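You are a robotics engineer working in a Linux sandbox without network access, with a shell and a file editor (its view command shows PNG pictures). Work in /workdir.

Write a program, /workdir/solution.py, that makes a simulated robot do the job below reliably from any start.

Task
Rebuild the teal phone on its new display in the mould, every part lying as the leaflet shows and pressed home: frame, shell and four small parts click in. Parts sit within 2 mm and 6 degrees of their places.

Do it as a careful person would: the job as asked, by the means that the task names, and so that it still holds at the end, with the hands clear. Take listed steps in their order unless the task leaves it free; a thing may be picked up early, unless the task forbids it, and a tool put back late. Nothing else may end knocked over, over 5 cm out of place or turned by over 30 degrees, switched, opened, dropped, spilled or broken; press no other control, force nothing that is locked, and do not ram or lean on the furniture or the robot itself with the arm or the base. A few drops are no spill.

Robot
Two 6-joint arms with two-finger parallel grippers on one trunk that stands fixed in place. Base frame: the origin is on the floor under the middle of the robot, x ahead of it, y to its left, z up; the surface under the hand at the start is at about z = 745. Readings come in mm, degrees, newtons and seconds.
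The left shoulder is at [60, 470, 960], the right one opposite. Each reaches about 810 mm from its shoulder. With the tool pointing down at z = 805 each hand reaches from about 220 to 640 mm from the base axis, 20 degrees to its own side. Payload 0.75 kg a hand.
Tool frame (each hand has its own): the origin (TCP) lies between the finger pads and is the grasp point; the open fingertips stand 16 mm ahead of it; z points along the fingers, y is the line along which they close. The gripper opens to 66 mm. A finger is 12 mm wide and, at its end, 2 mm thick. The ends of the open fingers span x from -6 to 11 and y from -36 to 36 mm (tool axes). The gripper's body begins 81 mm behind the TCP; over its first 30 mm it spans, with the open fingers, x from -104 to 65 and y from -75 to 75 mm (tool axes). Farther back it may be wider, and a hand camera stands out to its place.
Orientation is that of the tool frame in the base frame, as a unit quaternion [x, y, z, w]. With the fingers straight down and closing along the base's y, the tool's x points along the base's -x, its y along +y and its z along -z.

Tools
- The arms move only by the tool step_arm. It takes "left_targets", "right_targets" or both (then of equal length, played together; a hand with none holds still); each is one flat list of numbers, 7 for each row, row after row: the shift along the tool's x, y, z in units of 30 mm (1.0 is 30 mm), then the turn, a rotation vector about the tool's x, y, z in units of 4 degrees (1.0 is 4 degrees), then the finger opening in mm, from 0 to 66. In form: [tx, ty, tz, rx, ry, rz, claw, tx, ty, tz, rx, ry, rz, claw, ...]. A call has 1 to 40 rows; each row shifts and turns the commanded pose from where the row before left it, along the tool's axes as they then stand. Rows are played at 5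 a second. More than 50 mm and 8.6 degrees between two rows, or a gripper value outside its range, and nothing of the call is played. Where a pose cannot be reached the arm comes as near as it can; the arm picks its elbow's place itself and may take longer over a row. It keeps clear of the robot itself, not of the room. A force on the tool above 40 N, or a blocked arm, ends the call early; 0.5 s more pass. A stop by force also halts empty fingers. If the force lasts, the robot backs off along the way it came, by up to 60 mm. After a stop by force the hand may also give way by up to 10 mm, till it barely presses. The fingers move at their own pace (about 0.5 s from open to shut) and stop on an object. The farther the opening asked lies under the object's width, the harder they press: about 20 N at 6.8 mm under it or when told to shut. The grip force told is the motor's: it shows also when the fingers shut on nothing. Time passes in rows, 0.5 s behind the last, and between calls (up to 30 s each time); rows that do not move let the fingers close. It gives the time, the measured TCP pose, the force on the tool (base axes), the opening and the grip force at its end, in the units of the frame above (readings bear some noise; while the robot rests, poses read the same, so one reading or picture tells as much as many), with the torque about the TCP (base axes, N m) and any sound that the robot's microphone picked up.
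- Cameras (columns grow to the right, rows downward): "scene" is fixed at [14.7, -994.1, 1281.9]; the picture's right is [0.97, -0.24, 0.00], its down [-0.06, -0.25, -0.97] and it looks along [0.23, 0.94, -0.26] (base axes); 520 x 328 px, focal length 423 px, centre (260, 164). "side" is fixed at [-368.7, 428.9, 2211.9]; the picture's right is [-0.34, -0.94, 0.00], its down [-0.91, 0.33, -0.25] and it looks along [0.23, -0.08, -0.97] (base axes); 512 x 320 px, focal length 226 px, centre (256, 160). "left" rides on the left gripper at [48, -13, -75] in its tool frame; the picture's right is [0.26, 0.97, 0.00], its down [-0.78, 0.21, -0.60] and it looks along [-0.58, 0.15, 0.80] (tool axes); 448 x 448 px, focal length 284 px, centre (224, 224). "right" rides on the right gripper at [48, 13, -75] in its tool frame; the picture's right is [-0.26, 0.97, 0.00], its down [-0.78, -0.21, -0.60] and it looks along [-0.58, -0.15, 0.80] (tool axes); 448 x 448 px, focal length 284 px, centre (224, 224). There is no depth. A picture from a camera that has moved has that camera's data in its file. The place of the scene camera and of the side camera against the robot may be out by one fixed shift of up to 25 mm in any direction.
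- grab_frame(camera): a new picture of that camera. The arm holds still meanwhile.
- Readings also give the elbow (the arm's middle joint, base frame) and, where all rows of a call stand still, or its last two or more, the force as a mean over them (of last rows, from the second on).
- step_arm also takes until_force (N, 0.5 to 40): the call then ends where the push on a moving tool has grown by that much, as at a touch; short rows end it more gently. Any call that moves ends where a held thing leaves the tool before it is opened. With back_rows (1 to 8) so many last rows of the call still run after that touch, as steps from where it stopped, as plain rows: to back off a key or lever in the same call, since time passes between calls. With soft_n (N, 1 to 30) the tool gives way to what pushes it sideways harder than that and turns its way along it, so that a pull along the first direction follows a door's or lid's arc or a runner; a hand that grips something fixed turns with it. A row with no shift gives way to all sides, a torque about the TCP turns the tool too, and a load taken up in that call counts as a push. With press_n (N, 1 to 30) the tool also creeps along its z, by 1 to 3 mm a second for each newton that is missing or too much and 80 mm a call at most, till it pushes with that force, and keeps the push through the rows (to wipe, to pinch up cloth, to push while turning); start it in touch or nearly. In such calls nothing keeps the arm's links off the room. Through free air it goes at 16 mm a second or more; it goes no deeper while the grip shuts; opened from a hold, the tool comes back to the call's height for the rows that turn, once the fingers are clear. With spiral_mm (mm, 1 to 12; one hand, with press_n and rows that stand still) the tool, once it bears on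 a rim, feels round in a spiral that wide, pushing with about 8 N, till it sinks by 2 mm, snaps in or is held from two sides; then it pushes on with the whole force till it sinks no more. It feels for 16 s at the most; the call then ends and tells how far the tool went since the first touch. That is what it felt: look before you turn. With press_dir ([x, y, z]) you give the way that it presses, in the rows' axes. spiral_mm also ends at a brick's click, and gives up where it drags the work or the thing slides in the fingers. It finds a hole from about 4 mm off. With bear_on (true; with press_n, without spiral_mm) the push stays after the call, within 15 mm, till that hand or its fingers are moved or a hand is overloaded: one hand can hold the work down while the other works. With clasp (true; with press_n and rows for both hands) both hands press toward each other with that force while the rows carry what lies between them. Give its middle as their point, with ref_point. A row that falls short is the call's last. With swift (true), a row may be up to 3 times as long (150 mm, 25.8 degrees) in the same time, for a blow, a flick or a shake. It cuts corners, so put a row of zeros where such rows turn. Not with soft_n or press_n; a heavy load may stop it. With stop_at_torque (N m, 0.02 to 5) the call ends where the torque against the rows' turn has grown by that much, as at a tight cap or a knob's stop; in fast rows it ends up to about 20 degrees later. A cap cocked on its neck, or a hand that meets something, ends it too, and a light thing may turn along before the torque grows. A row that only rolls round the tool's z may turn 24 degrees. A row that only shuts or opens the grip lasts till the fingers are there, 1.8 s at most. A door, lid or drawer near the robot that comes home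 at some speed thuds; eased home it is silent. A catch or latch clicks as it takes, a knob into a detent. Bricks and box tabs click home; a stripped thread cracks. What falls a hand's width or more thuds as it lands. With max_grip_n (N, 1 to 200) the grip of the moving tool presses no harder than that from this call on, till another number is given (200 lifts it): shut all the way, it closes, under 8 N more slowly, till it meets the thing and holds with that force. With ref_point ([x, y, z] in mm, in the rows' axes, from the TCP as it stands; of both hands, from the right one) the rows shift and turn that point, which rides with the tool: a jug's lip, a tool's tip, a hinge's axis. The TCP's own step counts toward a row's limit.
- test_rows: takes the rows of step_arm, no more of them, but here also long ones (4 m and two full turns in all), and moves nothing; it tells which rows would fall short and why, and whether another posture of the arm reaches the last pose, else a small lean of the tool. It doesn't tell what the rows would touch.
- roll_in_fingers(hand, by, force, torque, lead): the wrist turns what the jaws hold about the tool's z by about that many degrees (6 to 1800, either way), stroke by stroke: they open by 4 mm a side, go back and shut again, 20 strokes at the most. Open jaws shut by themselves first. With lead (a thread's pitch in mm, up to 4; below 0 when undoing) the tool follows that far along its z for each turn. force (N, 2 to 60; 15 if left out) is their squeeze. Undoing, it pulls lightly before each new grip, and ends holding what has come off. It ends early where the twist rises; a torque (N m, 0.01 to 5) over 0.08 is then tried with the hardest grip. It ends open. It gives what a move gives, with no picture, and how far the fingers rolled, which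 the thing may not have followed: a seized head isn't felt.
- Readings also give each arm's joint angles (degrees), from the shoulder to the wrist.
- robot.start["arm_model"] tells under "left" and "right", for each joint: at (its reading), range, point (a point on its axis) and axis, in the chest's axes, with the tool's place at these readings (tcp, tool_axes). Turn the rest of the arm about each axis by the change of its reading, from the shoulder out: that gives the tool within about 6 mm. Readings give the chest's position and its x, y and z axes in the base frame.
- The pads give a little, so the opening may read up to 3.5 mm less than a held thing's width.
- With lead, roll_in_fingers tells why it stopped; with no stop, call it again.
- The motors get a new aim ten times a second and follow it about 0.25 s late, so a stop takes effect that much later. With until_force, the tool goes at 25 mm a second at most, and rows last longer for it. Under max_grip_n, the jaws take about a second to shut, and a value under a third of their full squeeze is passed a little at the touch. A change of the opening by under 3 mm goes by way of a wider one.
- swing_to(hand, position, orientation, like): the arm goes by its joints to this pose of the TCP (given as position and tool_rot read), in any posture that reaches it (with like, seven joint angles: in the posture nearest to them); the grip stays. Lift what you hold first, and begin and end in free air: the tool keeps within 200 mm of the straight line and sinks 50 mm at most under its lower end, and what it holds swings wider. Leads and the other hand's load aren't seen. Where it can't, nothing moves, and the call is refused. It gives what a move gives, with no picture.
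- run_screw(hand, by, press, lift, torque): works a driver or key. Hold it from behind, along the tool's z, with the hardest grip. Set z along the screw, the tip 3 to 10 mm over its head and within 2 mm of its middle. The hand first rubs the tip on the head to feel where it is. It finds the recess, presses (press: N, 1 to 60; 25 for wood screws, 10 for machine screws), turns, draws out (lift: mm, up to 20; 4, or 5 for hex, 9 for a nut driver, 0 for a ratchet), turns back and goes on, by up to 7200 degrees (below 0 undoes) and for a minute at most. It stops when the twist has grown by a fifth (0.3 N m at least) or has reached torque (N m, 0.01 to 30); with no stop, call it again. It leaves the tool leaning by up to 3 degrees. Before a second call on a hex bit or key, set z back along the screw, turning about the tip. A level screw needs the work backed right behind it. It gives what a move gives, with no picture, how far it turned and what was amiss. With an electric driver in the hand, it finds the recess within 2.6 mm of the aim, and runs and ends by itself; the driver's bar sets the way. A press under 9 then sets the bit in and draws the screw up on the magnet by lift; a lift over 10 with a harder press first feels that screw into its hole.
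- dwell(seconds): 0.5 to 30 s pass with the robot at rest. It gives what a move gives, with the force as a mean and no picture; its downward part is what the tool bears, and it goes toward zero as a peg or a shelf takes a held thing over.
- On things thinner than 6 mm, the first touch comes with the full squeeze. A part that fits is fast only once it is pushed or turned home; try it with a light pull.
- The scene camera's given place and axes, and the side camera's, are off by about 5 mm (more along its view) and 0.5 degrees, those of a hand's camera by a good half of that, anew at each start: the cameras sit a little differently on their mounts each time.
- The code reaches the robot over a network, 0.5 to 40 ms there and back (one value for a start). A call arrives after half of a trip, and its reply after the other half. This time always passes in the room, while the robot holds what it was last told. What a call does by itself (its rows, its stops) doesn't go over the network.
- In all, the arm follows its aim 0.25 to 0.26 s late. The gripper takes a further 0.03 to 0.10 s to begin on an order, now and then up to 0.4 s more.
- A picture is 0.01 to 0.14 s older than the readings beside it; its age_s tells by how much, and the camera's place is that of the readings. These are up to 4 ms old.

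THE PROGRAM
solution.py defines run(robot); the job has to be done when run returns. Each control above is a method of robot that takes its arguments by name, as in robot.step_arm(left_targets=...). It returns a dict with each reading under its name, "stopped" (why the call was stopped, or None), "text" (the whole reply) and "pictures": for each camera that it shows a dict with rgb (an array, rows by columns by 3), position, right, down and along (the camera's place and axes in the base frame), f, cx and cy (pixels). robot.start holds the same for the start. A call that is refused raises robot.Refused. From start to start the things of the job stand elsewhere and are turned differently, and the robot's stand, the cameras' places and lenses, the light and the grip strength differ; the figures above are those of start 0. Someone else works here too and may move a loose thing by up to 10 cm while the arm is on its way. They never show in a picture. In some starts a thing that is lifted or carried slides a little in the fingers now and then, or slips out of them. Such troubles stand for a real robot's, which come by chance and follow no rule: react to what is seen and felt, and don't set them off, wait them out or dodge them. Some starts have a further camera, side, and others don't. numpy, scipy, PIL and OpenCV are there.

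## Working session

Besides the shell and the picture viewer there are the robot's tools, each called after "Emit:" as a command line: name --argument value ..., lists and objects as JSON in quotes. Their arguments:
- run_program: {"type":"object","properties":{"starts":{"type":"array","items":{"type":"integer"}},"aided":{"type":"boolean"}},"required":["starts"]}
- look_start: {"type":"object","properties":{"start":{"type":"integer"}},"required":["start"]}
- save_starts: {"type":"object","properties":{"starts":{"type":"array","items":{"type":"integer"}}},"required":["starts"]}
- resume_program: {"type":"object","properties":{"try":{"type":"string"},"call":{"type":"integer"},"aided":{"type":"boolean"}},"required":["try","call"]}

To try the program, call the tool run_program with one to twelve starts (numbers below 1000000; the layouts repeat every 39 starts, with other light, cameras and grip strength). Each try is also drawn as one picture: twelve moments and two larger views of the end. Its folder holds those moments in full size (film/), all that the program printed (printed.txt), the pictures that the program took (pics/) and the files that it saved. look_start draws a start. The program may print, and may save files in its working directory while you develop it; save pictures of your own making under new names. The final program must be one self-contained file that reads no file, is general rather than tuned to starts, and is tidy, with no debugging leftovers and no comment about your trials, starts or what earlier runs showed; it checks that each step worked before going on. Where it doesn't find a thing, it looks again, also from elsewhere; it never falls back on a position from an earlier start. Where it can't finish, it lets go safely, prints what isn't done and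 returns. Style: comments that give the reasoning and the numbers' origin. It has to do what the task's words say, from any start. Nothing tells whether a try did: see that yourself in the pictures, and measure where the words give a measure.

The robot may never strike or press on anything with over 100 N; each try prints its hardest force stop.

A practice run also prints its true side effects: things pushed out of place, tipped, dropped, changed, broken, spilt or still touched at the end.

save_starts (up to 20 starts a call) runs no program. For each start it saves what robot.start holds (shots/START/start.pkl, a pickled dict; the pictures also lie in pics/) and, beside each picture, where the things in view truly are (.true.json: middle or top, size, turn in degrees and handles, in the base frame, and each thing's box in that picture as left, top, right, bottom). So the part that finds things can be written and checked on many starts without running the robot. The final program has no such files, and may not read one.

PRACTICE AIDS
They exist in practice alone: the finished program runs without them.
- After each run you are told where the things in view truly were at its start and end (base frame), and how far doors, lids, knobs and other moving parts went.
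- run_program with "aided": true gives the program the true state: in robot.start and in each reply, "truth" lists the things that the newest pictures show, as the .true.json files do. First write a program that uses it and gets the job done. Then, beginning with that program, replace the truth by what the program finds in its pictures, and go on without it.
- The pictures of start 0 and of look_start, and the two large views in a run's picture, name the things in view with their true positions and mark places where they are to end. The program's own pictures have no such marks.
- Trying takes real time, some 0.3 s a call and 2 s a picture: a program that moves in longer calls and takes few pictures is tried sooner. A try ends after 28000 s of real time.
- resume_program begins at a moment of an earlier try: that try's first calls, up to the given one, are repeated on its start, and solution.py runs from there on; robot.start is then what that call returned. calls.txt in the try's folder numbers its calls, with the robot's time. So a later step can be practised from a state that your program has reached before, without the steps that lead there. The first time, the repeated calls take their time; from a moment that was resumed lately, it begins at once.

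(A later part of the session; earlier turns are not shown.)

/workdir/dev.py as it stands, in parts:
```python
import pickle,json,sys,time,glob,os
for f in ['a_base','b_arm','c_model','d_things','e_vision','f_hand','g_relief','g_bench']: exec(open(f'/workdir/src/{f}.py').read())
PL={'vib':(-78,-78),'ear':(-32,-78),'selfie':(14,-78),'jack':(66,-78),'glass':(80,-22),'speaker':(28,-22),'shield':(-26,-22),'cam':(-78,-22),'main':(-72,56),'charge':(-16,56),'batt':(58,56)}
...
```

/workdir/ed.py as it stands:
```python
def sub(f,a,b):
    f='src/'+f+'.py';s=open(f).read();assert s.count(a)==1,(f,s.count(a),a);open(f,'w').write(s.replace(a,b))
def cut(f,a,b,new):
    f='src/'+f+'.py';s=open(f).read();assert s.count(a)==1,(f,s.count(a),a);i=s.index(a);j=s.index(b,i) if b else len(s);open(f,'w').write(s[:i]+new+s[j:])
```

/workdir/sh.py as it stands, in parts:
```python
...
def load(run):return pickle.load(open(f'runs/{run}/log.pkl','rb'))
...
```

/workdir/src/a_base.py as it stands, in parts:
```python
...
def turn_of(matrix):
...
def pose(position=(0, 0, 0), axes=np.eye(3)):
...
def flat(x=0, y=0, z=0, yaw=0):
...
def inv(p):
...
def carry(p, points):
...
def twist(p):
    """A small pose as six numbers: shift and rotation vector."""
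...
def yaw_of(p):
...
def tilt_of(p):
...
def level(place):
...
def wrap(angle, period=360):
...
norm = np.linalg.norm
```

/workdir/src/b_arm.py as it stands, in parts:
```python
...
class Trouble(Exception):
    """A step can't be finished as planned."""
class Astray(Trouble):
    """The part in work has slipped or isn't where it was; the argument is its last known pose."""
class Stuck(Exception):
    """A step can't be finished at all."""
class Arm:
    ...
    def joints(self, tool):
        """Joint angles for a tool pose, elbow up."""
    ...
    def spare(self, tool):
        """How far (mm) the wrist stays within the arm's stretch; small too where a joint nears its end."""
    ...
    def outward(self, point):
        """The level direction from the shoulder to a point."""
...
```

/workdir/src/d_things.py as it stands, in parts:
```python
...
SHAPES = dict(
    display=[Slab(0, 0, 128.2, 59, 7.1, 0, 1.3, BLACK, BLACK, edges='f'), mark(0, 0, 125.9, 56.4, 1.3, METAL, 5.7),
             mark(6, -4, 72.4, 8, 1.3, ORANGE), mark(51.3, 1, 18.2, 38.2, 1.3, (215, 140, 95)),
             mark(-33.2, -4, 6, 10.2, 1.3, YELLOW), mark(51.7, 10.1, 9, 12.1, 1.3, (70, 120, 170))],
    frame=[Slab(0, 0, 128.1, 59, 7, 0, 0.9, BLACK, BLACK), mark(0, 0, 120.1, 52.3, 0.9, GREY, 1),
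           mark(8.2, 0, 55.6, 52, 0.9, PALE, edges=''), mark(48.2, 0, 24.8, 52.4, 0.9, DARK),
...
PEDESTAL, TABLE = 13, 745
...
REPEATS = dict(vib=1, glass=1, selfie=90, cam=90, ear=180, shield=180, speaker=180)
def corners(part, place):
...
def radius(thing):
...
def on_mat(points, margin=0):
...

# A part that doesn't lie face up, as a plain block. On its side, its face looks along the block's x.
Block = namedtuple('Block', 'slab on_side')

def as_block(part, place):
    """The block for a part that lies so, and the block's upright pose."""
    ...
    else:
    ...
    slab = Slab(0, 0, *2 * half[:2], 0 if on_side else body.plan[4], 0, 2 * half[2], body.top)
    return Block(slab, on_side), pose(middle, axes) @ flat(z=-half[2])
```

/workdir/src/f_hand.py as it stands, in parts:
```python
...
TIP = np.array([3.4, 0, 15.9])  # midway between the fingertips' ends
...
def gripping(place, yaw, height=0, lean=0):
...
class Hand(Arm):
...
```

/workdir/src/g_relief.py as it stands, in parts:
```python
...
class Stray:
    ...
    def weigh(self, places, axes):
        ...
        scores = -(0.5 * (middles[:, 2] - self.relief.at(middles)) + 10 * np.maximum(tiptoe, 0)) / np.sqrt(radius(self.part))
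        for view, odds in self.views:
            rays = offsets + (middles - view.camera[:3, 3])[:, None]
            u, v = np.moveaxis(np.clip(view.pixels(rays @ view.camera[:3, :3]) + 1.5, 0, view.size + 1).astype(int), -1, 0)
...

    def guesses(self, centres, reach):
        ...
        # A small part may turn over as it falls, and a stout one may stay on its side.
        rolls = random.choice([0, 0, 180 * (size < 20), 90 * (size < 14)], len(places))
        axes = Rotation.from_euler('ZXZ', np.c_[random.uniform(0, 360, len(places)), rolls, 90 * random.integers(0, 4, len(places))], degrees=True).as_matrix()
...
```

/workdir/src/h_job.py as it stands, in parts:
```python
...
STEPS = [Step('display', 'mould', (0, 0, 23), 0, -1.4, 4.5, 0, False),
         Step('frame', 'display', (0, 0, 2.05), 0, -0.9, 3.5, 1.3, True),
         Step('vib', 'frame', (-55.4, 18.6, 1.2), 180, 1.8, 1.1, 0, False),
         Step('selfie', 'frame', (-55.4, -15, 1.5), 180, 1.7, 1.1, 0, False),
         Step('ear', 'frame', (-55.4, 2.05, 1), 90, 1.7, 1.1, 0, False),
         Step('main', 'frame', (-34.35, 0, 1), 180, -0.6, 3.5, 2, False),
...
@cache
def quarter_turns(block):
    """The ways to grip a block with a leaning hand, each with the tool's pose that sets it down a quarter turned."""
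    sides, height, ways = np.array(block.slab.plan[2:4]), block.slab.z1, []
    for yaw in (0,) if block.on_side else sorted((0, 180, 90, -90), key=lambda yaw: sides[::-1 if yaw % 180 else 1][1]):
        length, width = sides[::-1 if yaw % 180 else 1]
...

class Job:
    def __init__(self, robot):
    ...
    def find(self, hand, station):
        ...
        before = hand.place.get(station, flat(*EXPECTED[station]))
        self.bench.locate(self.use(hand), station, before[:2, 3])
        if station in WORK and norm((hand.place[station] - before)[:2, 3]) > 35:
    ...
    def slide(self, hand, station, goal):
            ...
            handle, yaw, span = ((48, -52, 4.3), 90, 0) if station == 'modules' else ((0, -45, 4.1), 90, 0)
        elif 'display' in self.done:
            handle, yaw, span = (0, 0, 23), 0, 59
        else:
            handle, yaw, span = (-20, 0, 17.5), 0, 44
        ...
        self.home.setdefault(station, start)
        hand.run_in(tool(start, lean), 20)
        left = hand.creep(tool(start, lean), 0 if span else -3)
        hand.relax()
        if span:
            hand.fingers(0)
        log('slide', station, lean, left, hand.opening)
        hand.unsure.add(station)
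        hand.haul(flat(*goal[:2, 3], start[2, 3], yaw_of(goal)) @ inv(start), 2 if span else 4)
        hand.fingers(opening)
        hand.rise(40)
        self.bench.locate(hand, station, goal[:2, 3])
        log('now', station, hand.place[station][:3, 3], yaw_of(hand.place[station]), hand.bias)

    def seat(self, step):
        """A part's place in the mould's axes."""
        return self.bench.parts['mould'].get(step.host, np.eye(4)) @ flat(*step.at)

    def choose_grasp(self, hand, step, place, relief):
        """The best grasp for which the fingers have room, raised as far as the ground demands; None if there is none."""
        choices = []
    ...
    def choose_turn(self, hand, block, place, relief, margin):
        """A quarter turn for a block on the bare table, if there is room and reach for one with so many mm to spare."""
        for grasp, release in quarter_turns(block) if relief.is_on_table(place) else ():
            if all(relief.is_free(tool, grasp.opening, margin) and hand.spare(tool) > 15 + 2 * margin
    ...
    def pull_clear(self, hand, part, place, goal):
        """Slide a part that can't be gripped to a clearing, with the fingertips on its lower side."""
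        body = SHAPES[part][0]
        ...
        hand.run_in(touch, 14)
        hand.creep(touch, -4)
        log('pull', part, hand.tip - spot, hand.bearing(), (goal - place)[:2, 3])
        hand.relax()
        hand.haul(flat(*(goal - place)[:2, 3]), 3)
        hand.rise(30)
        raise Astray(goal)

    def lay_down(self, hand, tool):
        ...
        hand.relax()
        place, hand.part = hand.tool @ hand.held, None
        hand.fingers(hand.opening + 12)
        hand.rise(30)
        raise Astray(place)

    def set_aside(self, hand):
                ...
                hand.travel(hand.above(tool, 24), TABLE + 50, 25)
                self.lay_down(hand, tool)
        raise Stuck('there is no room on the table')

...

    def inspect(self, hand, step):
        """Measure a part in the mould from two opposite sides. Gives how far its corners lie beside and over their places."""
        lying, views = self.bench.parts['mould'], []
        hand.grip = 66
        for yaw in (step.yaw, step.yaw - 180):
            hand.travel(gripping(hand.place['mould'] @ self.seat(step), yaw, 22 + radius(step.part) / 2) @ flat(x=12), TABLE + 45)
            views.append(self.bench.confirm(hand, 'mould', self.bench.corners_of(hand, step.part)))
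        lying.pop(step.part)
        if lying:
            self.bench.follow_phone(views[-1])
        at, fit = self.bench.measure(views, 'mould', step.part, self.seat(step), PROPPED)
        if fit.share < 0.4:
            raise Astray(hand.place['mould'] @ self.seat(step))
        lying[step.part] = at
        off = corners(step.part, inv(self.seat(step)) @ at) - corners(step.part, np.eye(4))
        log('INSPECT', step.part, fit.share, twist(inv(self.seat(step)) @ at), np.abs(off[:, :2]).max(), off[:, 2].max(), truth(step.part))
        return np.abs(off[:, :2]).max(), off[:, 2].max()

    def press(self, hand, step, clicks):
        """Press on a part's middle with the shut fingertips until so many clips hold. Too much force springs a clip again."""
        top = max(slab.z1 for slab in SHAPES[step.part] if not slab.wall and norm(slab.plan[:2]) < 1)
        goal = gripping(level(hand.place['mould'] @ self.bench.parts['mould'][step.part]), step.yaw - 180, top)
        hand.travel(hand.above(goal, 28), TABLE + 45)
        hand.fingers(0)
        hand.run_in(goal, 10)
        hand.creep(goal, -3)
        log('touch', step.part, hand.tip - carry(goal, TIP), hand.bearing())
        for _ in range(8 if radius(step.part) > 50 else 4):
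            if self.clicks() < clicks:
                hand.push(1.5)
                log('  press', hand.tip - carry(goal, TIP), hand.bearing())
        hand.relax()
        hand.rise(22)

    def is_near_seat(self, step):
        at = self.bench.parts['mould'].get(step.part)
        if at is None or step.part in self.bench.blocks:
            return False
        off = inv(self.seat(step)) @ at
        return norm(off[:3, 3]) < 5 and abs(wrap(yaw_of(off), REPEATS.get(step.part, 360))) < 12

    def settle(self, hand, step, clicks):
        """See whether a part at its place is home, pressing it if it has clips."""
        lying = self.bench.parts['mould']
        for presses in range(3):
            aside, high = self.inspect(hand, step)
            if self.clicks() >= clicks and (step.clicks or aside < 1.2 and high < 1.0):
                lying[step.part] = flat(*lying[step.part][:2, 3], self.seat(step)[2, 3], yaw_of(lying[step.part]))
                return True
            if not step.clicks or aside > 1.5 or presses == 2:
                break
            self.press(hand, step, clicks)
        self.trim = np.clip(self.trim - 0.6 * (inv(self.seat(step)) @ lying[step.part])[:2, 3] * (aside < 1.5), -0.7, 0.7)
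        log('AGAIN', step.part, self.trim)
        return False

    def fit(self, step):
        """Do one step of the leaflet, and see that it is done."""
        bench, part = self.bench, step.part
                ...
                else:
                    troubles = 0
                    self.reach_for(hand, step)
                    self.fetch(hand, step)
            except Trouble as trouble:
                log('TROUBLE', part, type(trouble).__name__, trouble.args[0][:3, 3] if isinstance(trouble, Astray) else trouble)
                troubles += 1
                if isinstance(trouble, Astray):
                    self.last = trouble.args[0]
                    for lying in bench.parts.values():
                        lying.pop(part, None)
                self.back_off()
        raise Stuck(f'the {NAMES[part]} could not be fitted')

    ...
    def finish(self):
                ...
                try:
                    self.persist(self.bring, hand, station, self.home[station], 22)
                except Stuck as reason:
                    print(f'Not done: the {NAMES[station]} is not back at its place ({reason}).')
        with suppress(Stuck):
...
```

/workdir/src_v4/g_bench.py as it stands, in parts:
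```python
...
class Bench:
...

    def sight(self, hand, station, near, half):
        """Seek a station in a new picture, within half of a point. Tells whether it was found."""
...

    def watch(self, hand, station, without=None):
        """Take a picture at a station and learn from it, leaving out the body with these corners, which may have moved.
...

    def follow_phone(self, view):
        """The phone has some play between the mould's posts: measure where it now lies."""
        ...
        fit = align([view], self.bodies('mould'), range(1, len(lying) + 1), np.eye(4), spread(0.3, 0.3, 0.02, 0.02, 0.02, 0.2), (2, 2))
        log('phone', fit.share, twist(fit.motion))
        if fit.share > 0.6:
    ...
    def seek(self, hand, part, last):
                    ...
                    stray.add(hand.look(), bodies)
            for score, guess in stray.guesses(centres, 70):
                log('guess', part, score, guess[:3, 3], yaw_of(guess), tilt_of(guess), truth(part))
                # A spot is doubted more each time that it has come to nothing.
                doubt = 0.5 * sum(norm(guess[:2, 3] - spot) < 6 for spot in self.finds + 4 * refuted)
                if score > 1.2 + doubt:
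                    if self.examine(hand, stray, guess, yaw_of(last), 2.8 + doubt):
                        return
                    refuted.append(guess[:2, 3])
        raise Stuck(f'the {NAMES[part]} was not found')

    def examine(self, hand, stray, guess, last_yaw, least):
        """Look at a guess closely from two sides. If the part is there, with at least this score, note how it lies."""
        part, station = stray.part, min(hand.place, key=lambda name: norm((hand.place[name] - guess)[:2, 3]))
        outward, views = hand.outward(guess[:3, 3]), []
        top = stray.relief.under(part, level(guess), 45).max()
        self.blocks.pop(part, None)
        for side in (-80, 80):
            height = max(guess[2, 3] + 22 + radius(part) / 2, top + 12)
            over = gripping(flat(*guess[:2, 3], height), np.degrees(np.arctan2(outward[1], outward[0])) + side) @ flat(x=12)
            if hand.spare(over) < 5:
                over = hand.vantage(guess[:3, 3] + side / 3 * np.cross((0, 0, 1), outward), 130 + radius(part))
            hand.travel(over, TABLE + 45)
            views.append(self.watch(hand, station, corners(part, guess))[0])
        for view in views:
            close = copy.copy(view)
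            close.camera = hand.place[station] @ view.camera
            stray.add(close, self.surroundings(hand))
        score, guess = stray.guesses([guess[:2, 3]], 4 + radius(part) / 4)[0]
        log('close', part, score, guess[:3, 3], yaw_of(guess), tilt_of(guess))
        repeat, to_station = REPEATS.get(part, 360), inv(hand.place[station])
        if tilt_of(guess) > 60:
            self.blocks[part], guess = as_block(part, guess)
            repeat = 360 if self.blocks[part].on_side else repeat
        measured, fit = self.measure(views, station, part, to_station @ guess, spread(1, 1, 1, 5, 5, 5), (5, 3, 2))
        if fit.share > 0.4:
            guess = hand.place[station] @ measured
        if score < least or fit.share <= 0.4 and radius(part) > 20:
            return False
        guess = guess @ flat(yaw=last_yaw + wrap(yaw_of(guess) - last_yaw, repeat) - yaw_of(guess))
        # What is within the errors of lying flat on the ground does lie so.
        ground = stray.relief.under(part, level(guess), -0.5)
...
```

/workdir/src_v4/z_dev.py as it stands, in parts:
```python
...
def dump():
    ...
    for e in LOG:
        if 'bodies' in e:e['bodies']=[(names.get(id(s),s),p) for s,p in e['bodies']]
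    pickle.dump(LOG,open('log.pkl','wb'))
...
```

```bash
cd /workdir; for r in 030_start0 030_start2 031_start29 031_start42 031_start12 031_start26 031_start31 031_start45 030_start26 030_start29; do echo "== $r $(awk '/grasp ear/{p=1} p&&/INSPECT ear/{print; exit} p' runs/$r/log.txt | grep -E "measure ear|gripped|at part|seen|INSPECT" | sed -E 's/ [0-9]+s / /; s/measure ear/m/; s/ T \[.*yaw \S+//; s/(\.[0-9])[0-9]/\1/g' | awk '{ if ($2=="m") print $1,$2,$3,$4,$5,$6,$7; else print }' | tr '\n' ';' | cut -c1-620)"; done
```

```text
== 030_start0 564 m 1.0 58 [0.0 -0.0 -0.0;567 m 0.8 50 [-0.0 0.0 0.0;573 at part ear [-0.6 0.0 -0.0 -0.0 0.1 0.0] 0.0 -2.9;575 gripped -0.6 [0.9 0.2 -0.0];599 m 0.9 114 [0.3 0.1 -0.4;613 m 1.0 58 [0.0 0.2 0.0;616 m 0.9 54 [0.0 0.1 0.0;622 at part ear [-0.0 -0.3 0.4 0.1 0.2 0.8] 0.4 -3.7;624 gripped -0.7 [-0.5 -0.0 -0.4];643 m 0.4 7 [0.0 -0.1 -0.0;643 m 0.4 11 [0.0 -1.2 1.8;646 m 0.5 10 [0.0 0.0 0.0;646 m 0.5 11 [0.0 -0.4 1.0;658 m 0.3 6 [0.0 -0.0 0.0;658 m 0.4 11 [0.0 -1.0 1.7;658 seen [-0.0 -0.2 -0.0] tilt 0 [772.0, 775.0];666 m 0.7 88 [0.9 -1.5 0.8;666 INSPECT ear 0.7 [0.9 -1.5 0.8 -5.4 -13.4 -0.3] 1.6 2.2 tilt 7 [770.0, 775
== 030_start2 402 m 1.0 58 [0.0 0.1 -0.0;405 m 0.8 51 [0.0 0.0 0.0;411 at part ear [0.7 -0.0 0.1 0.0 0.0 0.0] -0.2 -3.6;413 gripped -0.3 [-1.3 -0.0 -0.1];435 m 0.6 11 [-0.0 0.1 0.0;435 m 0.7 12 [-0.0 0.2 1.9;438 m 0.6 11 [0.0 0.2 0.1;438 m 0.8 13 [0.0 0.1 0.4;449 m 0.6 11 [0.0 0.2 0.0;449 m 0.5 8 [-0.0 0.2 0.1;449 seen [0.1 -0.2 0.1] tilt 4 [771.0, 775.0];457 m 0.8 99 [-0.1 -0.9 0.9;457 INSPECT ear 0.8 [-0.1 -0.9 0.9 -3.9 3.7 0.4] 1.0 1.6 tilt 6 [770.0, 775.0];
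== 031_start29 491 m 1.0 58 [0.0 0.0 -0.0;494 m 0.9 53 [-0.0 -0.0 0.0;499 at part ear [-0.5 -0.0 -0.4 -0.0 0.2 -0.1] 0.4 -4.0;501 gripped -0.1 [0.6 0.1 -0.1];522 m 0.5 13 [-0.0 -0.3 -0.0;522 m 0.4 10 [-0.0 -0.2 -0.2;525 m 0.4 10 [-0.0 -0.3 -0.0;525 m 0.6 17 [-0.0 0.3 1.0;534 m 0.6 14 [-0.0 -0.2 -0.0;534 m 0.7 17 [-0.0 0.1 0.3;534 seen [-0.1 0.6 0.2] tilt 7 [770.0, 775.0];542 m 0.8 98 [-0.3 1.1 0.8;542 INSPECT ear 0.8 [-0.3 1.1 0.8 7.0 0.2 -0.4] 1.2 1.6 tilt 6 [770.0, 775.0];
== 031_start42 674 m 1.0 58 [0.1 -0.5 -0.0;677 m 0.9 55 [-0.0 0.0 0.0;683 at part ear [0.4 -0.1 -0.2 0.1 0.3 0.0] 0.3 -3.9;685 gripped -0.6 [-0.5 0.1 -0.5];706 m 0.4 8 [0.0 0.1 0.0;706 m 0.4 9 [0.0 -0.1 0.7;709 m 0.6 11 [0.0 0.3 0.1;709 m 0.7 14 [0.0 0.1 0.9;721 m 0.4 8 [0.0 0.2 0.0;721 m 0.4 9 [0.0 0.0 0.5;721 seen [-0.2 -0.5 -0.0] tilt 1 [771.0, 775.0];728 m 0.7 90 [-0.0 -1.5 0.6;728 INSPECT ear 0.7 [-0.0 -1.5 0.6 -5.8 -3.4 1.2] 1.6 1.4 tilt 6 [770.0, 775.0];
== 031_start12 379 m 1.0 58 [0.0 -0.0 -0.0;382 m 0.8 51 [0.0 0.0 0.0;388 at part ear [0.7 -0.5 0.1 0.3 0.1 -0.0] 0.1 -4.7;390 gripped 0.0 [-0.0 0.2 -0.1];412 m 0.3 6 [0.0 0.6 0.1;412 m 0.3 6 [-0.0 0.7 0.1;415 m 0.3 6 [-0.0 0.6 0.1;415 m 0.5 10 [-0.0 0.9 2.1;424 m 0.6 11 [-0.0 0.6 0.1;424 m 0.6 11 [0.0 0.6 0.5;424 seen [0.2 0.2 -0.4] tilt 0 [771.0, 774.0];432 m 0.8 102 [-0.5 0.1 0.1;432 INSPECT ear 0.8 [-0.5 0.1 0.1 0.1 3.3 0.3] 0.6 0.3 tilt 0 [770.0, 774.0];
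== 031_start26 423 m 1.0 58 [0.0 0.2 -0.0;426 m 0.9 55 [-0.0 0.0 -0.0;432 at part ear [-0.0 -0.2 0.0 0.2 0.0 0.1] -0.0 -3.5;434 gripped 0.0 [-0.6 -0.0 -0.3];457 m 0.6 16 [0.0 0.3 0.1;457 m 0.7 19 [-0.0 -0.7 2.1;460 m 0.7 19 [0.1 -0.6 -0.0;460 m 0.7 21 [-0.0 -0.6 3.0;470 m 0.7 20 [0.1 -0.6 -0.0;470 m 0.7 21 [0.0 -1.3 1.3;470 seen [0.4 0.0 -0.6] tilt 1 [770.0, 774.0];478 m 0.9 104 [0.2 -0.3 -0.0;478 INSPECT ear 0.9 [0.2 -0.3 -0.0 -0.7 -2.2 0.7] 0.3 0.2 tilt 0 [770.0, 774.0];
== 031_start31 400 m 1.0 58 [0.0 0.3 -0.0;403 m 0.8 51 [-0.0 0.0 0.0;409 at part ear [0.4 -0.2 0.3 0.1 0.3 0.1] -0.1 -5.4;411 gripped -0.1 [-0.7 -0.3 -0.4];433 m 0.3 7 [0.0 -0.2 -0.0;433 m 0.6 16 [-0.0 -0.1 2.6;436 m 0.3 6 [0.0 -0.2 -0.0;436 m 0.4 11 [-0.0 -0.2 2.2;446 m 0.5 10 [0.0 -0.3 -0.0;446 m 0.6 15 [-0.0 -0.4 2.9;446 seen [0.2 -0.0 -0.3] tilt 1 [771.0, 775.0];454 m 0.8 103 [0.2 -0.2 0.1;454 INSPECT ear 0.8 [0.2 -0.2 0.1 -0.0 0.7 0.2] 0.2 0.1 tilt 0 [770.0, 774.0];
== 031_start45 401 m 1.0 58 [0.0 0.0 -0.0;404 m 0.8 51 [-0.0 0.0 0.0;411 at part ear [0.3 0.2 1.1 0.3 0.0 0.4] -0.9 -3.5;413 gripped -0.4 [-0.5 -0.8 0.0];436 m 0.4 9 [0.0 0.0 0.0;436 m 0.5 13 [0.0 -0.6 1.2;439 m 0.7 16 [0.0 0.2 0.1;439 m 0.7 19 [0.0 -0.4 1.3;451 m 0.6 14 [0.0 0.0 0.0;451 m 0.7 17 [0.0 -0.7 1.5;451 seen [-0.3 0.0 0.6] tilt 2 [771.0, 775.0];459 m 0.9 112 [-0.4 -0.3 0.1;459 INSPECT ear 0.9 [-0.4 -0.3 0.1 -0.7 8.3 0.2] 0.5 0.7 tilt 0 [770.0, 774.0];
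== 030_start26 405 m 1.0 58 [-0.0 0.1 -0.0;408 m 0.9 54 [-0.0 0.0 -0.0;414 at part ear [-0.1 0.1 0.2 0.1 0.0 0.1] -0.1 -3.2;416 gripped -0.7 [0.6 -0.3 0.1];438 m 0.6 18 [0.1 0.3 0.1;438 m 0.7 19 [0.0 -0.2 1.3;441 m 0.7 19 [0.1 0.3 0.1;441 m 0.8 23 [-0.0 0.3 2.0;452 m 0.7 21 [0.0 0.3 0.1;452 m 0.7 21 [0.0 -0.1 1.3;452 seen [-0.1 -0.2 0.3] tilt 1 [771.0, 775.0];460 m 0.7 91 [0.2 0.2 -0.0;460 INSPECT ear 0.7 [0.2 0.2 -0.0 0.6 -1.9 -0.4] 0.3 0.1 tilt 0 [770.0, 774.0];
== 030_start29 399 m 1.0 58 [0.0 -0.0 -0.0;402 m 0.9 54 [-0.0 0.0 0.0;408 at part ear [0.8 -0.2 0.4 0.1 0.2 0.0] -0.0 -3.4;410 gripped -0.3 [-1.0 -0.6 -0.1];431 m 0.4 8 [-0.0 -0.2 -0.0;431 m 0.4 8 [-0.0 -0.1 -0.3;434 m 0.4 9 [-0.0 -0.2 -0.0;434 m 0.6 14 [-0.0 0.3 0.4;447 m 0.8 17 [-0.0 0.1 0.0;447 m 0.8 16 [-0.0 0.3 -0.1;447 seen [-0.0 -0.2 -0.0] tilt 0 [770.0, 774.0];454 m 0.8 94 [-0.0 -0.0 0.0;454 INSPECT ear 0.8 [-0.0 -0.0 0.0 0.9 -1.8 0.2] 0.1 0.2 tilt 0 [770.0, 774.0];
```

```bash
cd /workdir; python3 pp.py 5 5 185,140,255,210 030_0:616,646,658 030_2:405,438 031_42:677,709,721 031_29:494,525 031_12:382,415,424 031_31:403,436 030_26:408,441,452 030_29:402,434
```

```text
(no output)
```

View /workdir/v/a.png

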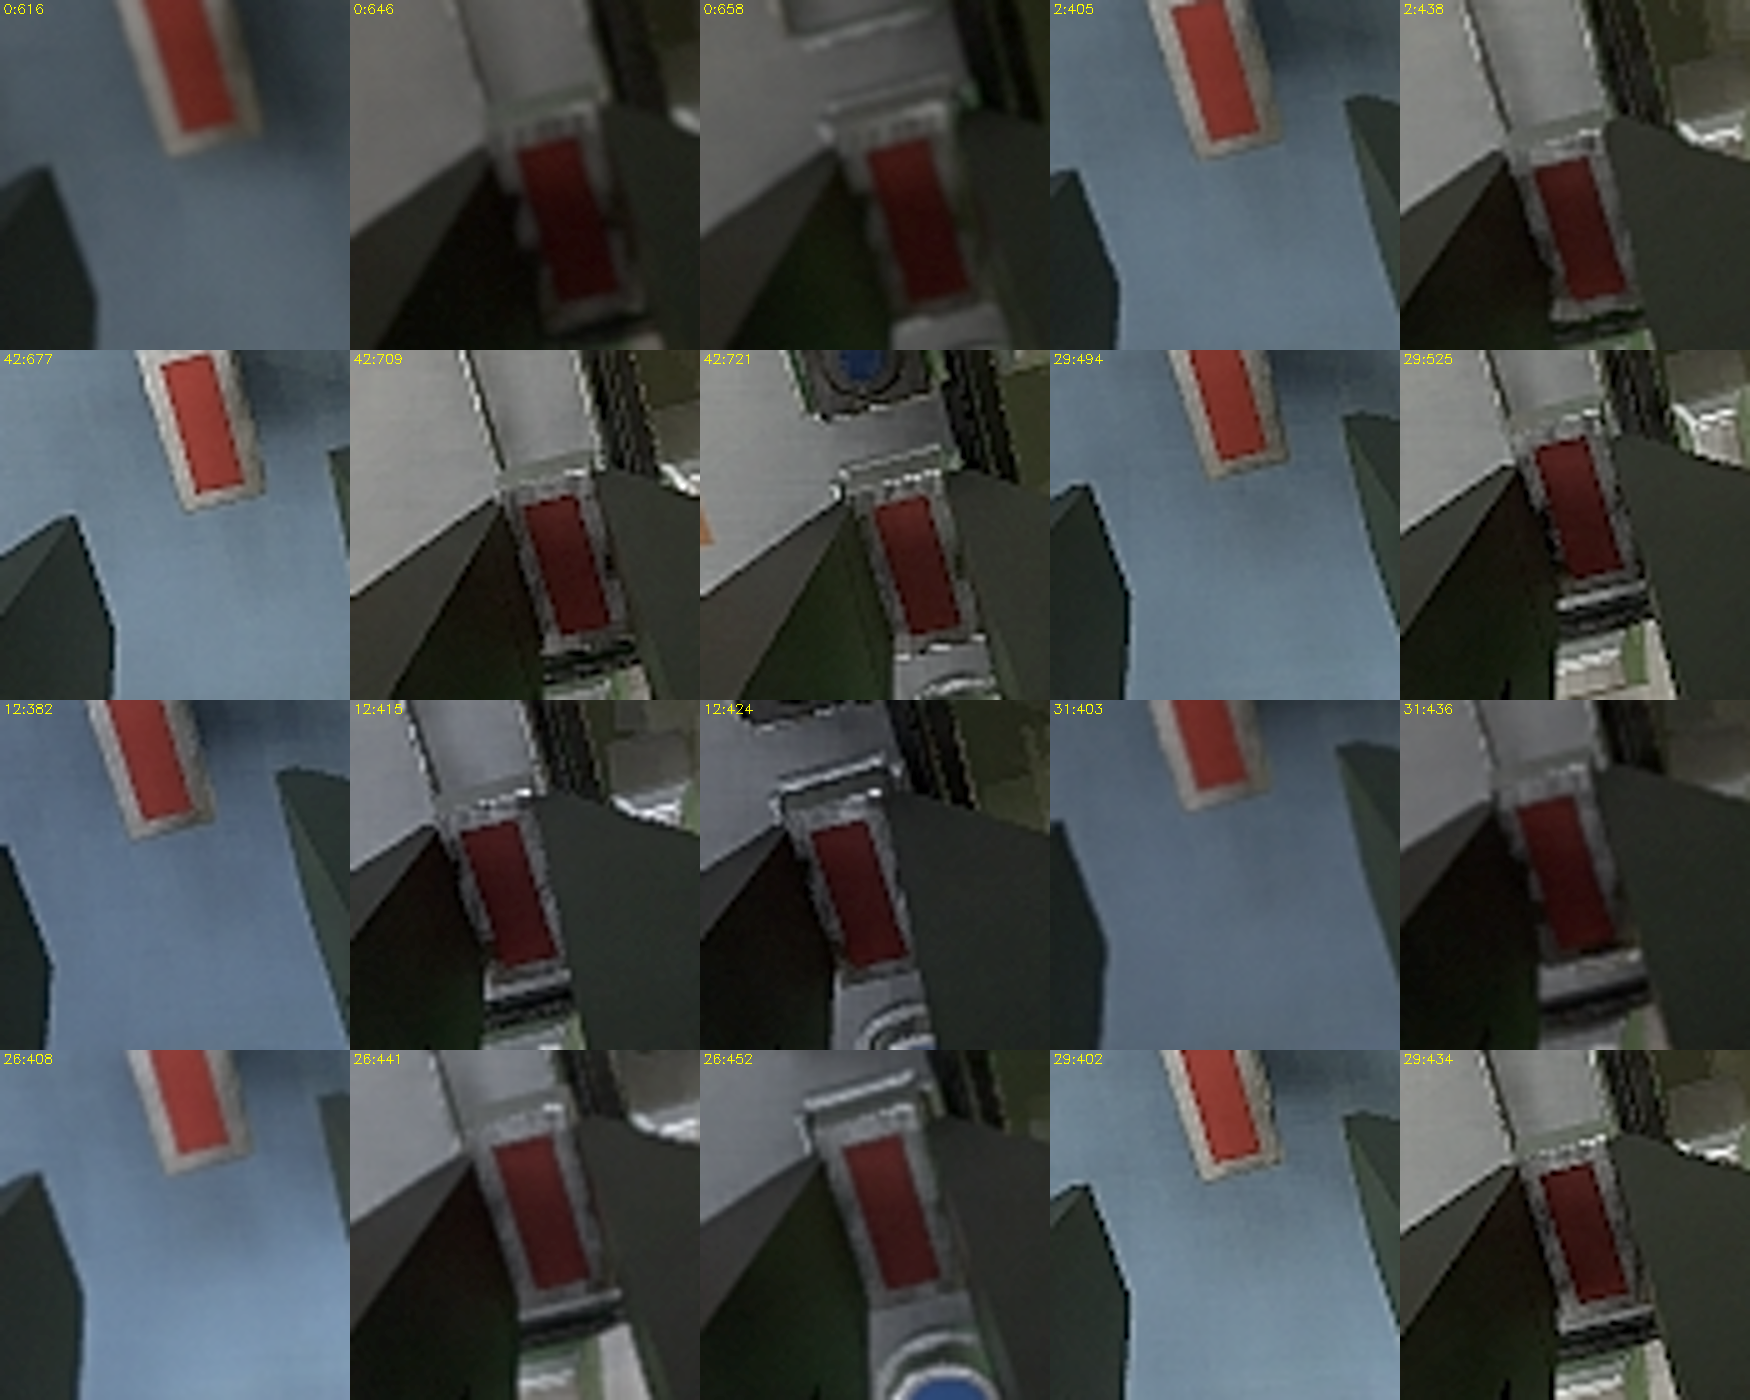

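```bash
cd /workdir; awk '$1>=1166' runs/031_start26/log.txt | grep -vE " fix | measure |TEXT" | cut -c1-140 | head -40; python3 - <<'E'
import json,glob,numpy as np
R={}
for f in glob.glob('shots/*/pics/*scene*.true.json')+glob.glob('shots/*/*scene*.true.json'):
    T=json.load(open(f));T=T['things'] if isinstance(T,dict) else T
    for t in T:
        if any(k in t['name'] for k in('rest','mould')):R.setdefault(t['name'],[]).append([*t['centre'][:2],t['yaw']])
for k,v in R.items():v=np.array(v);print(k,len(v),v.min(0),v.max(0))
E
```

```text
1166 1249s phone 0.59 [0.09 0.22 -0.01 0.00 0.00 0.18]
1166 1249s INSPECT glass 1.00 [0.05 0.06 -0.54 1.38 2.75 0.00] 0.18 -0.22 T [304.0, -5.0, 778.0] yaw -96.0 tilt 0 [777.0, 780.0]
1166 1249s DONE glass
1176 1276s slide mould -40 12.70 0.00
1179 1289s slid [9.58 51.5] [-11.5 3.00 6.00] 0.00
1180 1292s slid [8.40 48.7] [10.0 -10.5 6.50] 0.00
1181 1294s slid [8.90 47.4] [9.80 -11.0 8.30] 0.00
1190 1310s sight mould 0.36 [795.4 126.8 745.0] -84.00
1192 1314s sight mould 0.30 [540.4 400.8 745.0] -156.00
1194 1317s sight mould 0.24 [687.4 212.8 745.0] -124.00
1196 1322s sight mould 0.40 [796.4 318.8 745.0] -116.00
1198 1325s sight mould 0.36 [795.4 126.8 745.0] -84.00
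1198 1325s TROUBLE bring the mould was not found
1201 1331s sight mould 0.38 [796.4 294.8 745.0] -108.00
1203 1334s sight mould 0.39 [775.4 289.8 745.0] -84.00
1205 1340s sight mould 0.41 [790.4 308.8 745.0] -100.00
1207 1344s sight mould 0.41 [785.4 276.8 745.0] -116.00
1209 1348s sight mould 0.38 [799.4 294.8 745.0] -108.00
1209 1348s TROUBLE bring the mould was not found
1212 1352s sight mould 0.39 [788.4 120.8 745.0] -84.00
1214 1356s sight mould 0.42 [791.4 274.8 745.0] -100.00
1216 1361s sight mould 0.42 [794.4 314.8 745.0] -108.00
1218 1366s sight mould 0.35 [792.4 300.8 745.0] -116.00
1220 1371s sight mould 0.39 [788.4 123.8 745.0] -84.00
1220 1371s TROUBLE bring the mould was not found
1223 1376s sight mould 0.38 [794.4 293.8 745.0] -100.00
1225 1380s sight mould 0.38 [776.4 288.8 745.0] -84.00
1227 1384s sight mould 0.43 [788.4 307.8 745.0] -92.00
1229 1388s sight mould 0.39 [786.4 278.8 745.0] -124.00
1231 1392s sight mould 0.38 [800.4 293.8 745.0] -108.00
1231 1392s TROUBLE bring the mould was not found
1243 1415s slide modules 0 0.40 30.10
1245 1423s slid [-5.23 4.98] [-6.10 -6.60 7.30] 29.50
1252 1433s sight modules 0.79 [486.2 -107.9 745.0] -36.00
1254 1438s now modules [487.0 -108.2 744.7] -36.18 [0.00 0.07 -0.01 1.62 0.11 1.36]
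1265 1456s slide modules 0 -0.08 29.90
1267 1462s slid [-15.9 9.43] [5.30 -1.20 7.90] 29.60
1268 1466s slid [-6.74 2.26] [7.30 0.00 8.60] 29.60
1274 1475s sight modules 0.79 [483.2 -101.9 745.0] 148.00
1276 1479s now modules [485.0 -99.4 744.7] 147.23 [0.00 0.05 -0.06 1.62 0.13 1.36]
module rest 28 [ 421. -182. -124.] [570. -77. -59.]
display mould 31 [510. 105. -90.] [610. 205. -90.]
panel rest 29 [ 429.  303. -117.] [602. 409. -67.]
```

```bash
cd /workdir; cp -r src src_v5; cat > /tmp/e.py <<'E'
from ed import *
# ---- stations
cut('g_bench',"    def sight(self, hand, station, near, half):","    def watch(self",'''    def sight(self, hand, station, near):
        """Seek a station in a new picture, round a point, and look again from right over it. Tells whether it was found."""
        view, bodies, before = hand.look(), self.bodies(station), hand.place.get(station)
        # The bare mould, and an emptied rest, look much the same turned round; but nothing turns them far.
        yaws = np.arange(-180, 0 if station == 'mould' else 180, 8) if before is None else yaw_of(before) + np.arange(-48, 49, 8)
        place, score = search(view, bodies, near, 0.7 * PEDESTAL, radius(station) + 12, 220, yaws, 3)
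        log('sight', station, score, place[:3, 3], yaw_of(place))
        if score < 0.4 or not on_mat(place[:3, 3], -20):
            return False
        hand.loosen(station, 15, 6, 3 * (before is None))
        hand.place[station] = flat(*place[:2, 3], (place if before is None else before)[2, 3], yaw_of(place))
        if not hand.fix(view, station, bodies):
            return False
        hand.travel(hand.vantage(hand.place[station][:3, 3], 250))
        return hand.fix(hand.look(), station, bodies)

    def locate(self, hand, station, *spots):
        """Look over these spots, and then round about them, until the station is found."""
        hand.grip = hand.grip if hand.part else 66
        for near in (np.r_[np.add(spot, aside), TABLE] for aside in ((0, 0), (-60, 100), (-60, -100), (100, 0)) for spot in spots):
            if hand.spare(hand.vantage(near, 330)) > 5:
                hand.travel(hand.vantage(near, 330))
                known = dict(hand.place), hand.bias.copy(), hand.doubt.copy()
                if self.sight(hand, station, near):
                    hand.unsure.discard(station)
                    return
                hand.place, hand.bias, hand.doubt = known  # nothing is learnt from a false sighting
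        raise Trouble(f'the {NAMES[station]} was not found')

''')
sub('h_job',"self.bench.locate(self.use(hand), station, before[:2, 3])","self.bench.locate(self.use(hand), station, before[:2, 3], EXPECTED[station])")
sub('h_job',"self.bench.locate(hand, station, goal[:2, 3])","self.bench.locate(hand, station, goal[:2, 3], start[:2, 3])")
sub('h_job',"""        elif 'display' in self.done:
            handle, yaw, span = (0, 0, 23), 0, 59
""","""        elif 'display' in self.done:  # by the uppermost panel alone: squeezing the stack would spring its clips
            handle, yaw, span = (-20, 0, 28.5 if 'shell' in self.done else 23), 0, 59
""")
sub('h_job',"""        hand.run_in(tool(start, lean), 20)
        left = hand.creep(tool(start, lean), 0 if span else -3)
        hand.relax()
        if span:
            hand.fingers(0)
        log('slide', station, lean, left, hand.opening)
        hand.unsure.add(station)
        hand.haul(flat(*goal[:2, 3], start[2, 3], yaw_of(goal)) @ inv(start), 2 if span else 4)
""","""        hand.run_in(tool(start, lean), 20)
        self.bench.confirm(hand, station)
        start, clicks = hand.place[station], self.clicks()
        left = hand.creep(tool(start, lean), 0 if span else -3)
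        hand.relax()
        log('slide', station, lean, left)
        if left > (2 if span else 4):
            raise Trouble(f'something is in the way on the {NAMES[station]}')
        hand.unsure.add(station)
        if span:
            hand.fingers(0)
            if abs(hand.opening - span) > 3:
                hand.fingers(opening)
                raise Trouble('the mould was not gripped')
        hand.haul(flat(*goal[:2, 3], start[2, 3], yaw_of(goal)) @ inv(start), 2 if span else 4)
        if self.clicks() < clicks:
            log('SPRUNG')
            self.push_home(hand, clicks, 8)
""")
# ---- inspection
cut('h_job',"    def inspect(self, hand, step):","    def is_near_seat",'''    def inspect(self, hand, step):
        """Measure a part in the mould from four sides, as flatly as reach allows, since it is its height that matters.

        Gives how far its corners lie beside their places, and its middle over its place."""
        lying, seat, tools, views = self.bench.parts['mould'], hand.place['mould'] @ self.seat(step), [], []
        for yaw in (0, 90, 180, 270):
            leaning = (gripping(seat, yaw, 0, lean) @ flat(12, 0, -22 - radius(step.part) / 2) for lean in (-24, -16, -8, 0))
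            tools += islice((tool for tool in leaning if hand.spare(tool) > 25), 1)
        hand.grip, wrist = 66, hand.joints(hand.tool)[5]
        for tool in sorted(tools, key=lambda tool: -wrist * hand.joints(tool)[5]):
            hand.travel(tool, TABLE + 45)
            views.append(self.bench.confirm(hand, 'mould', self.bench.corners_of(hand, step.part)))
        lying.pop(step.part)
        if lying:
            self.bench.follow_phone(views)
        at, fit = self.bench.measure(views, 'mould', step.part, self.seat(step), PROPPED)
        if fit.share < 0.4:
            raise Astray(seat)
        lying[step.part], off = at, inv(self.seat(step)) @ at
        aside = np.abs((corners(step.part, off) - corners(step.part, np.eye(4)))[:, :2]).max()
        log('INSPECT', step.part, fit.share, twist(off), aside, len(views), truth(step.part))
        return aside, off[2, 3]

    def push_home(self, hand, clicks, pushes):
        """Push harder, so many times at most, until so many clips hold. Too much force springs a clip again."""
        for _ in range(pushes):
            if self.clicks() < clicks:
                hand.push(1.5)
                log('  press', hand.bearing())
        hand.relax()

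    def press(self, hand, step, clicks):
        """Press on a part's middle with the shut fingertips."""
        top = max(slab.z1 for slab in SHAPES[step.part] if not slab.wall and norm(slab.plan[:2]) < 1)
        goal = gripping(level(hand.place['mould'] @ self.bench.parts['mould'][step.part]), step.yaw - 180, top)
        hand.travel(hand.above(goal, 28), TABLE + 45)
        hand.fingers(0)
        hand.run_in(goal, 10)
        proud = self.clicks() >= clicks  # its clip has taken, yet it stands high
        hand.creep(goal, -3)
        log('touch', step.part, hand.tip - carry(goal, TIP), hand.bearing())
        self.push_home(hand, clicks + proud, 2 if proud else 8 if radius(step.part) > 50 else 4)
        hand.rise(22)

''')
cut('h_job',"    def settle(self, hand, step, clicks):","    def fit(self",'''    def settle(self, hand, step, clicks):
        """See whether a part at its place is home, pressing it if it has clips."""
        lying = self.bench.parts['mould']
        for presses in range(4):
            aside, high = self.inspect(hand, step)
            # With one edge on a pocket's rim, a part's middle is 0.6 mm high. A clipped part can't be taken out again.
            if self.clicks() >= clicks and (is_home(step, aside, high) or step.clicks and presses):
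                lying[step.part] = flat(*lying[step.part][:2, 3], self.seat(step)[2, 3], yaw_of(lying[step.part]))
                return True
            if not step.clicks or aside > 1.5 and self.clicks() < clicks or presses == 3:
                break
            self.press(hand, step, clicks)
        self.trim = np.clip(self.trim - 0.5 * (inv(self.seat(step)) @ lying[step.part])[:2, 3] * (aside < 2.5), -0.8, 0.8)
        log('AGAIN', step.part, self.trim)
        return False

''')
sub('h_job',"class Job:","""def is_home(step, aside, high):
    return aside < 1.3 and high < 0.4


class Job:""")
cut('g_bench',"    def follow_phone(self, view):","        log('phone'",'''    def follow_phone(self, views):
        """The phone has some play between the mould's posts: measure where it now lies."""
        lying = self.parts['mould']
        fit = align(views, self.bodies('mould'), range(1, len(lying) + 1), np.eye(4), spread(0.3, 0.3, 0.02, 0.02, 0.02, 0.2), (2, 2))
''')
sub('h_job',"Step('frame', 'display', (0, 0, 2.05),","Step('frame', 'mould', (0, 0, 25.05),")
sub('h_job',"(-55.4, 2.05, 1)","(-55.4, 2.2, 1)")
# ---- troubles
sub('h_job',"""                    troubles = 0
                    self.reach_for(hand, step)
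                    self.fetch(hand, step)
""","""                    self.reach_for(hand, step)
                    self.fetch(hand, step)
                    troubles = 0
""")
sub('h_job',"""                if isinstance(trouble, Astray):
                    self.last = trouble.args[0]
                    for lying in bench.parts.values():
""","""                if isinstance(trouble, Astray):
                    self.last = trouble.args[0]
                if isinstance(trouble, Astray) or troubles > 2 and bench.finds:  # what can't be got at may be a false find
                    troubles *= bool(hand.part)
                    for lying in bench.parts.values():
""")
# ---- pulling
sub('h_job',"""        hand.creep(touch, -4)
        log('pull', part, hand.tip - spot, hand.bearing(), (goal - place)[:2, 3])
        hand.relax()
        hand.haul(flat(*(goal - place)[:2, 3]), 3)
        hand.rise(30)
        raise Astray(goal)
""","""        left, way = hand.creep(touch, -4), (goal - place)[:2, 3]
        log('pull', part, hand.tip - spot, hand.bearing(), way)
        hand.relax()
        if abs(left) < 3:  # else it isn't the part that the fingertips are on
            place = flat(*way * min(1, 30 / norm(way))) @ place
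            hand.haul(flat(*way * min(1, 30 / norm(way))), 3)
        hand.rise(30)
        raise Astray(place)
""")
sub('h_job',"Slide a part that can't be gripped to a clearing,","Slide a part that can't be gripped a little way towards a clearing,")
# ---- laying down
sub('h_job',"""        place, hand.part = hand.tool @ hand.held, None
        hand.fingers(hand.opening + 12)
        hand.rise(30)
        raise Astray(place)
""","""        part, place, hand.part = hand.part, hand.tool @ hand.held, None
        hand.fingers(hand.opening + 12)
        hand.rise(30)
        if part in self.bench.blocks:
            place = place @ self.bench.blocks[part].inside
        # On its side, a part is hard to find and to tell front from back, so what is known of it is best kept.
        if not (60 < tilt_of(place) < 120 and self.bench.verify(hand, part, place)):
            raise Astray(place)
""")
sub('h_job',"""                self.lay_down(hand, tool)
        raise Stuck""","""                return self.lay_down(hand, tool)
        raise Stuck""")
sub('d_things',"""# A part that doesn't lie face up, as a plain block. On its side, its face looks along the block's x.
Block = namedtuple('Block', 'slab on_side')""","""# A part that doesn't lie face up, as a plain block. inside: the part's pose in it; on its side, its face looks along x.
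Block = namedtuple('Block', 'slab on_side inside')""")
sub('d_things',"""    return Block(slab, on_side), pose(middle, axes) @ flat(z=-half[2])""","""    upright = pose(middle, axes) @ flat(z=-half[2])
    return Block(slab, on_side, inv(upright) @ place), upright""")
sub('h_job',"def quarter_turns(block):","def quarter_turns(slab, on_side):")
sub('h_job',"np.array(block.slab.plan[2:4]), block.slab.z1, []\n    for yaw in (0,) if block.on_side else sorted((0, 180, 90, -90), key=lambda yaw: sides[::-1 if yaw % 180 else 1][1]):",
 "np.array(slab.plan[2:4]), slab.z1, []\n    for yaw in (0,) if on_side else sorted((0, 180, 90, -90), key=lambda yaw: sides[::-1 if yaw % 180 else 1][0]):")
sub('h_job',"in quarter_turns(block) if","in quarter_turns(block.slab, block.on_side) if")
# ---- finder
cut('g_bench',"            for score, guess in stray.guesses(centres, 70):",None,'''            for score, guess in stray.guesses(centres, 70):
                log('guess', part, score, guess[:3, 3], yaw_of(guess), tilt_of(guess), truth(part))
                # A spot is doubted more each time that it has come to nothing, and clutter more than open ground.
                doubt = 0.5 * sum(norm(guess[:2, 3] - spot) < 6 for spot in self.finds + 4 * refuted)
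                doubt += 2.5 * (np.ptp(stray.relief.under(part, level(guess), 3)) > 1)
                if score > doubt - 1.3 and on_mat(guess[:3, 3]):
                    if self.examine(hand, stray, guess, yaw_of(last), doubt - 0.3):
                        return
                    refuted.append(guess[:2, 3])
        raise Stuck(f'the {NAMES[part]} was not found')

    def close_up(self, hand, part, place, relief):
        """Pictures of a place from two sides, their cameras posed in the nearest station's axes; and that station."""
        station = min(hand.place, key=lambda name: norm((hand.place[name] - place)[:2, 3]))
        outward, views, hand.grip = hand.outward(place[:3, 3]), [], 66
        height = max(place[2, 3] + 22 + radius(part) / 2, relief.under(part, level(place), 45).max() + 12)
        for side in (-80, 80):
            over = gripping(flat(*place[:2, 3], height), np.degrees(np.arctan2(outward[1], outward[0])) + side) @ flat(x=12)
            if hand.spare(over) < 5:
                over = hand.vantage(place[:3, 3] + side / 3 * np.cross((0, 0, 1), outward), 130 + radius(part))
            hand.travel(over, TABLE + 45)
            views.append(self.watch(hand, station, corners(part, place))[0])
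        return views, station

    def examine(self, hand, stray, guess, last_yaw, least):
        """Look at a guess closely. If the part is there, with at least this score, note how it lies."""
        views, station = self.close_up(hand, stray.part, guess, stray.relief)
        for view in views:
            close = copy.copy(view)
            close.camera = hand.place[station] @ view.camera
            stray.add(close, self.surroundings(hand))
        score, guess = stray.guesses([guess[:2, 3]], 4 + radius(stray.part) / 4)[0]
        log('close', stray.part, score, guess[:3, 3], yaw_of(guess), tilt_of(guess))
        if tilt_of(guess) < 60:  # of the turns at which it looks the same, take the one nearest to how it was held
            guess = guess @ flat(yaw=last_yaw + wrap(yaw_of(guess) - last_yaw, REPEATS.get(stray.part, 360)) - yaw_of(guess))
        sure = score > 8 + least and radius(stray.part) < 20  # a part that lies askew may show its edges poorly
        return score > least and on_mat(guess[:3, 3]) and self.note(hand, stray.part, guess, views, station, stray.relief, sure)

    def verify(self, hand, part, place):
        """See whether a part lies as it was laid down, and if so note it."""
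        relief = self.relief(hand, part)
        return self.note(hand, part, place, *self.close_up(hand, part, place, relief), relief)

    def note(self, hand, part, place, views, station, relief, sure=False):
        """List a stray part with a station, if its edges show in these pictures at about this pose."""
        to_station = inv(hand.place[station])
        self.blocks.pop(part, None)
        if tilt_of(place) > 60:
            self.blocks[part], place = as_block(part, place)
        measured, fit = self.measure(views, station, part, to_station @ place, spread(1, 1, 1, 5, 5, 5), (5, 3, 2))
        if fit.share > 0.35 and fit.count >= 10:
            place = hand.place[station] @ measured
        elif not sure:
            return False
        # What is within the errors of lying flat on the ground does lie so.
        ground = relief.under(part, level(place), -0.5)
        lying = flat(*place[:2, 3], ground.max(), yaw_of(place))
        off = (corners(part, place) - corners(part, lying))[:, 2]
        if np.ptp(off) < 2 and abs(off.mean()) < 2.5 or radius(part) < 20 and np.ptp(ground) < 1.3:
            place = lying
        log('STRAY', part, station, place[:3, 3], turn_of(flat(yaw=-yaw_of(place)) @ place), yaw_of(place), self.blocks[part].on_side if part in self.blocks else 'up', truth(part))
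        self.parts[station][part] = to_station @ place
        self.finds.append(place[:2, 3])
        return True
''')
sub('g_relief',"90 * (size < 14)]","90 * (size < 20)]")
sub('g_relief',"""        for view, odds in self.views:
            rays = offsets""","""        scores -= 12 * (1 - np.abs(axes[:, 2]).max(1)) * (np.ptp(ground, axis=1) < 1)  # on level ground they lie on a face
        for view, odds in self.views:
            rays = offsets""")
sub('h_job',"""                try:
                    self.persist(self.bring, hand, station, self.home[station], 22)
""","""                home = self.home[station]  # at the very end of the arm's reach, it stops a little short
                short = np.clip(norm((home[:3, 3] - hand.shoulder)[:2]) - 600, 0, 20)
                try:
                    self.persist(self.bring, hand, station, flat(*-short * hand.outward(home[:3, 3])) @ home, 22)
""")
sub('z_dev',"e['bodies']=[(names.get(id(s),s),p) for s,p in e['bodies']]","e['bodies']=[(names[id(s)],p) for s,p in e['bodies'] if id(s) in names]")
E
python3 /tmp/e.py && grep -n "blocks" src/*.py | cut -c1-170
```

```text
src/g_bench.py:19:        self.blocks = {}  # parts that don't lie face up; the pose listed for them is the block's
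src/g_bench.py:33:        return [self.blocks[part].slab] if part in self.blocks else SHAPES[part]
src/g_bench.py:188:        self.blocks.pop(part, None)
src/g_bench.py:190:            self.blocks[part], place = as_block(part, place)
src/g_bench.py:202:        log('STRAY', part, station, place[:3, 3], turn_of(flat(yaw=-yaw_of(place)) @ place), yaw_of(place), self.blocks[part].on_side if part in self.b
src/h_job.py:205:        for grasp, drawback, headroom in grasps(step, self.bench.blocks.get(step.part)):
src/h_job.py:223:        lying, block = bench.parts[bench.station_of(part)], bench.blocks.get(part)
src/h_job.py:297:        if part in self.bench.blocks:
src/h_job.py:298:            place = place @ self.bench.blocks[part].inside
src/h_job.py:482:        if at is None or step.part in self.bench.blocks:
```

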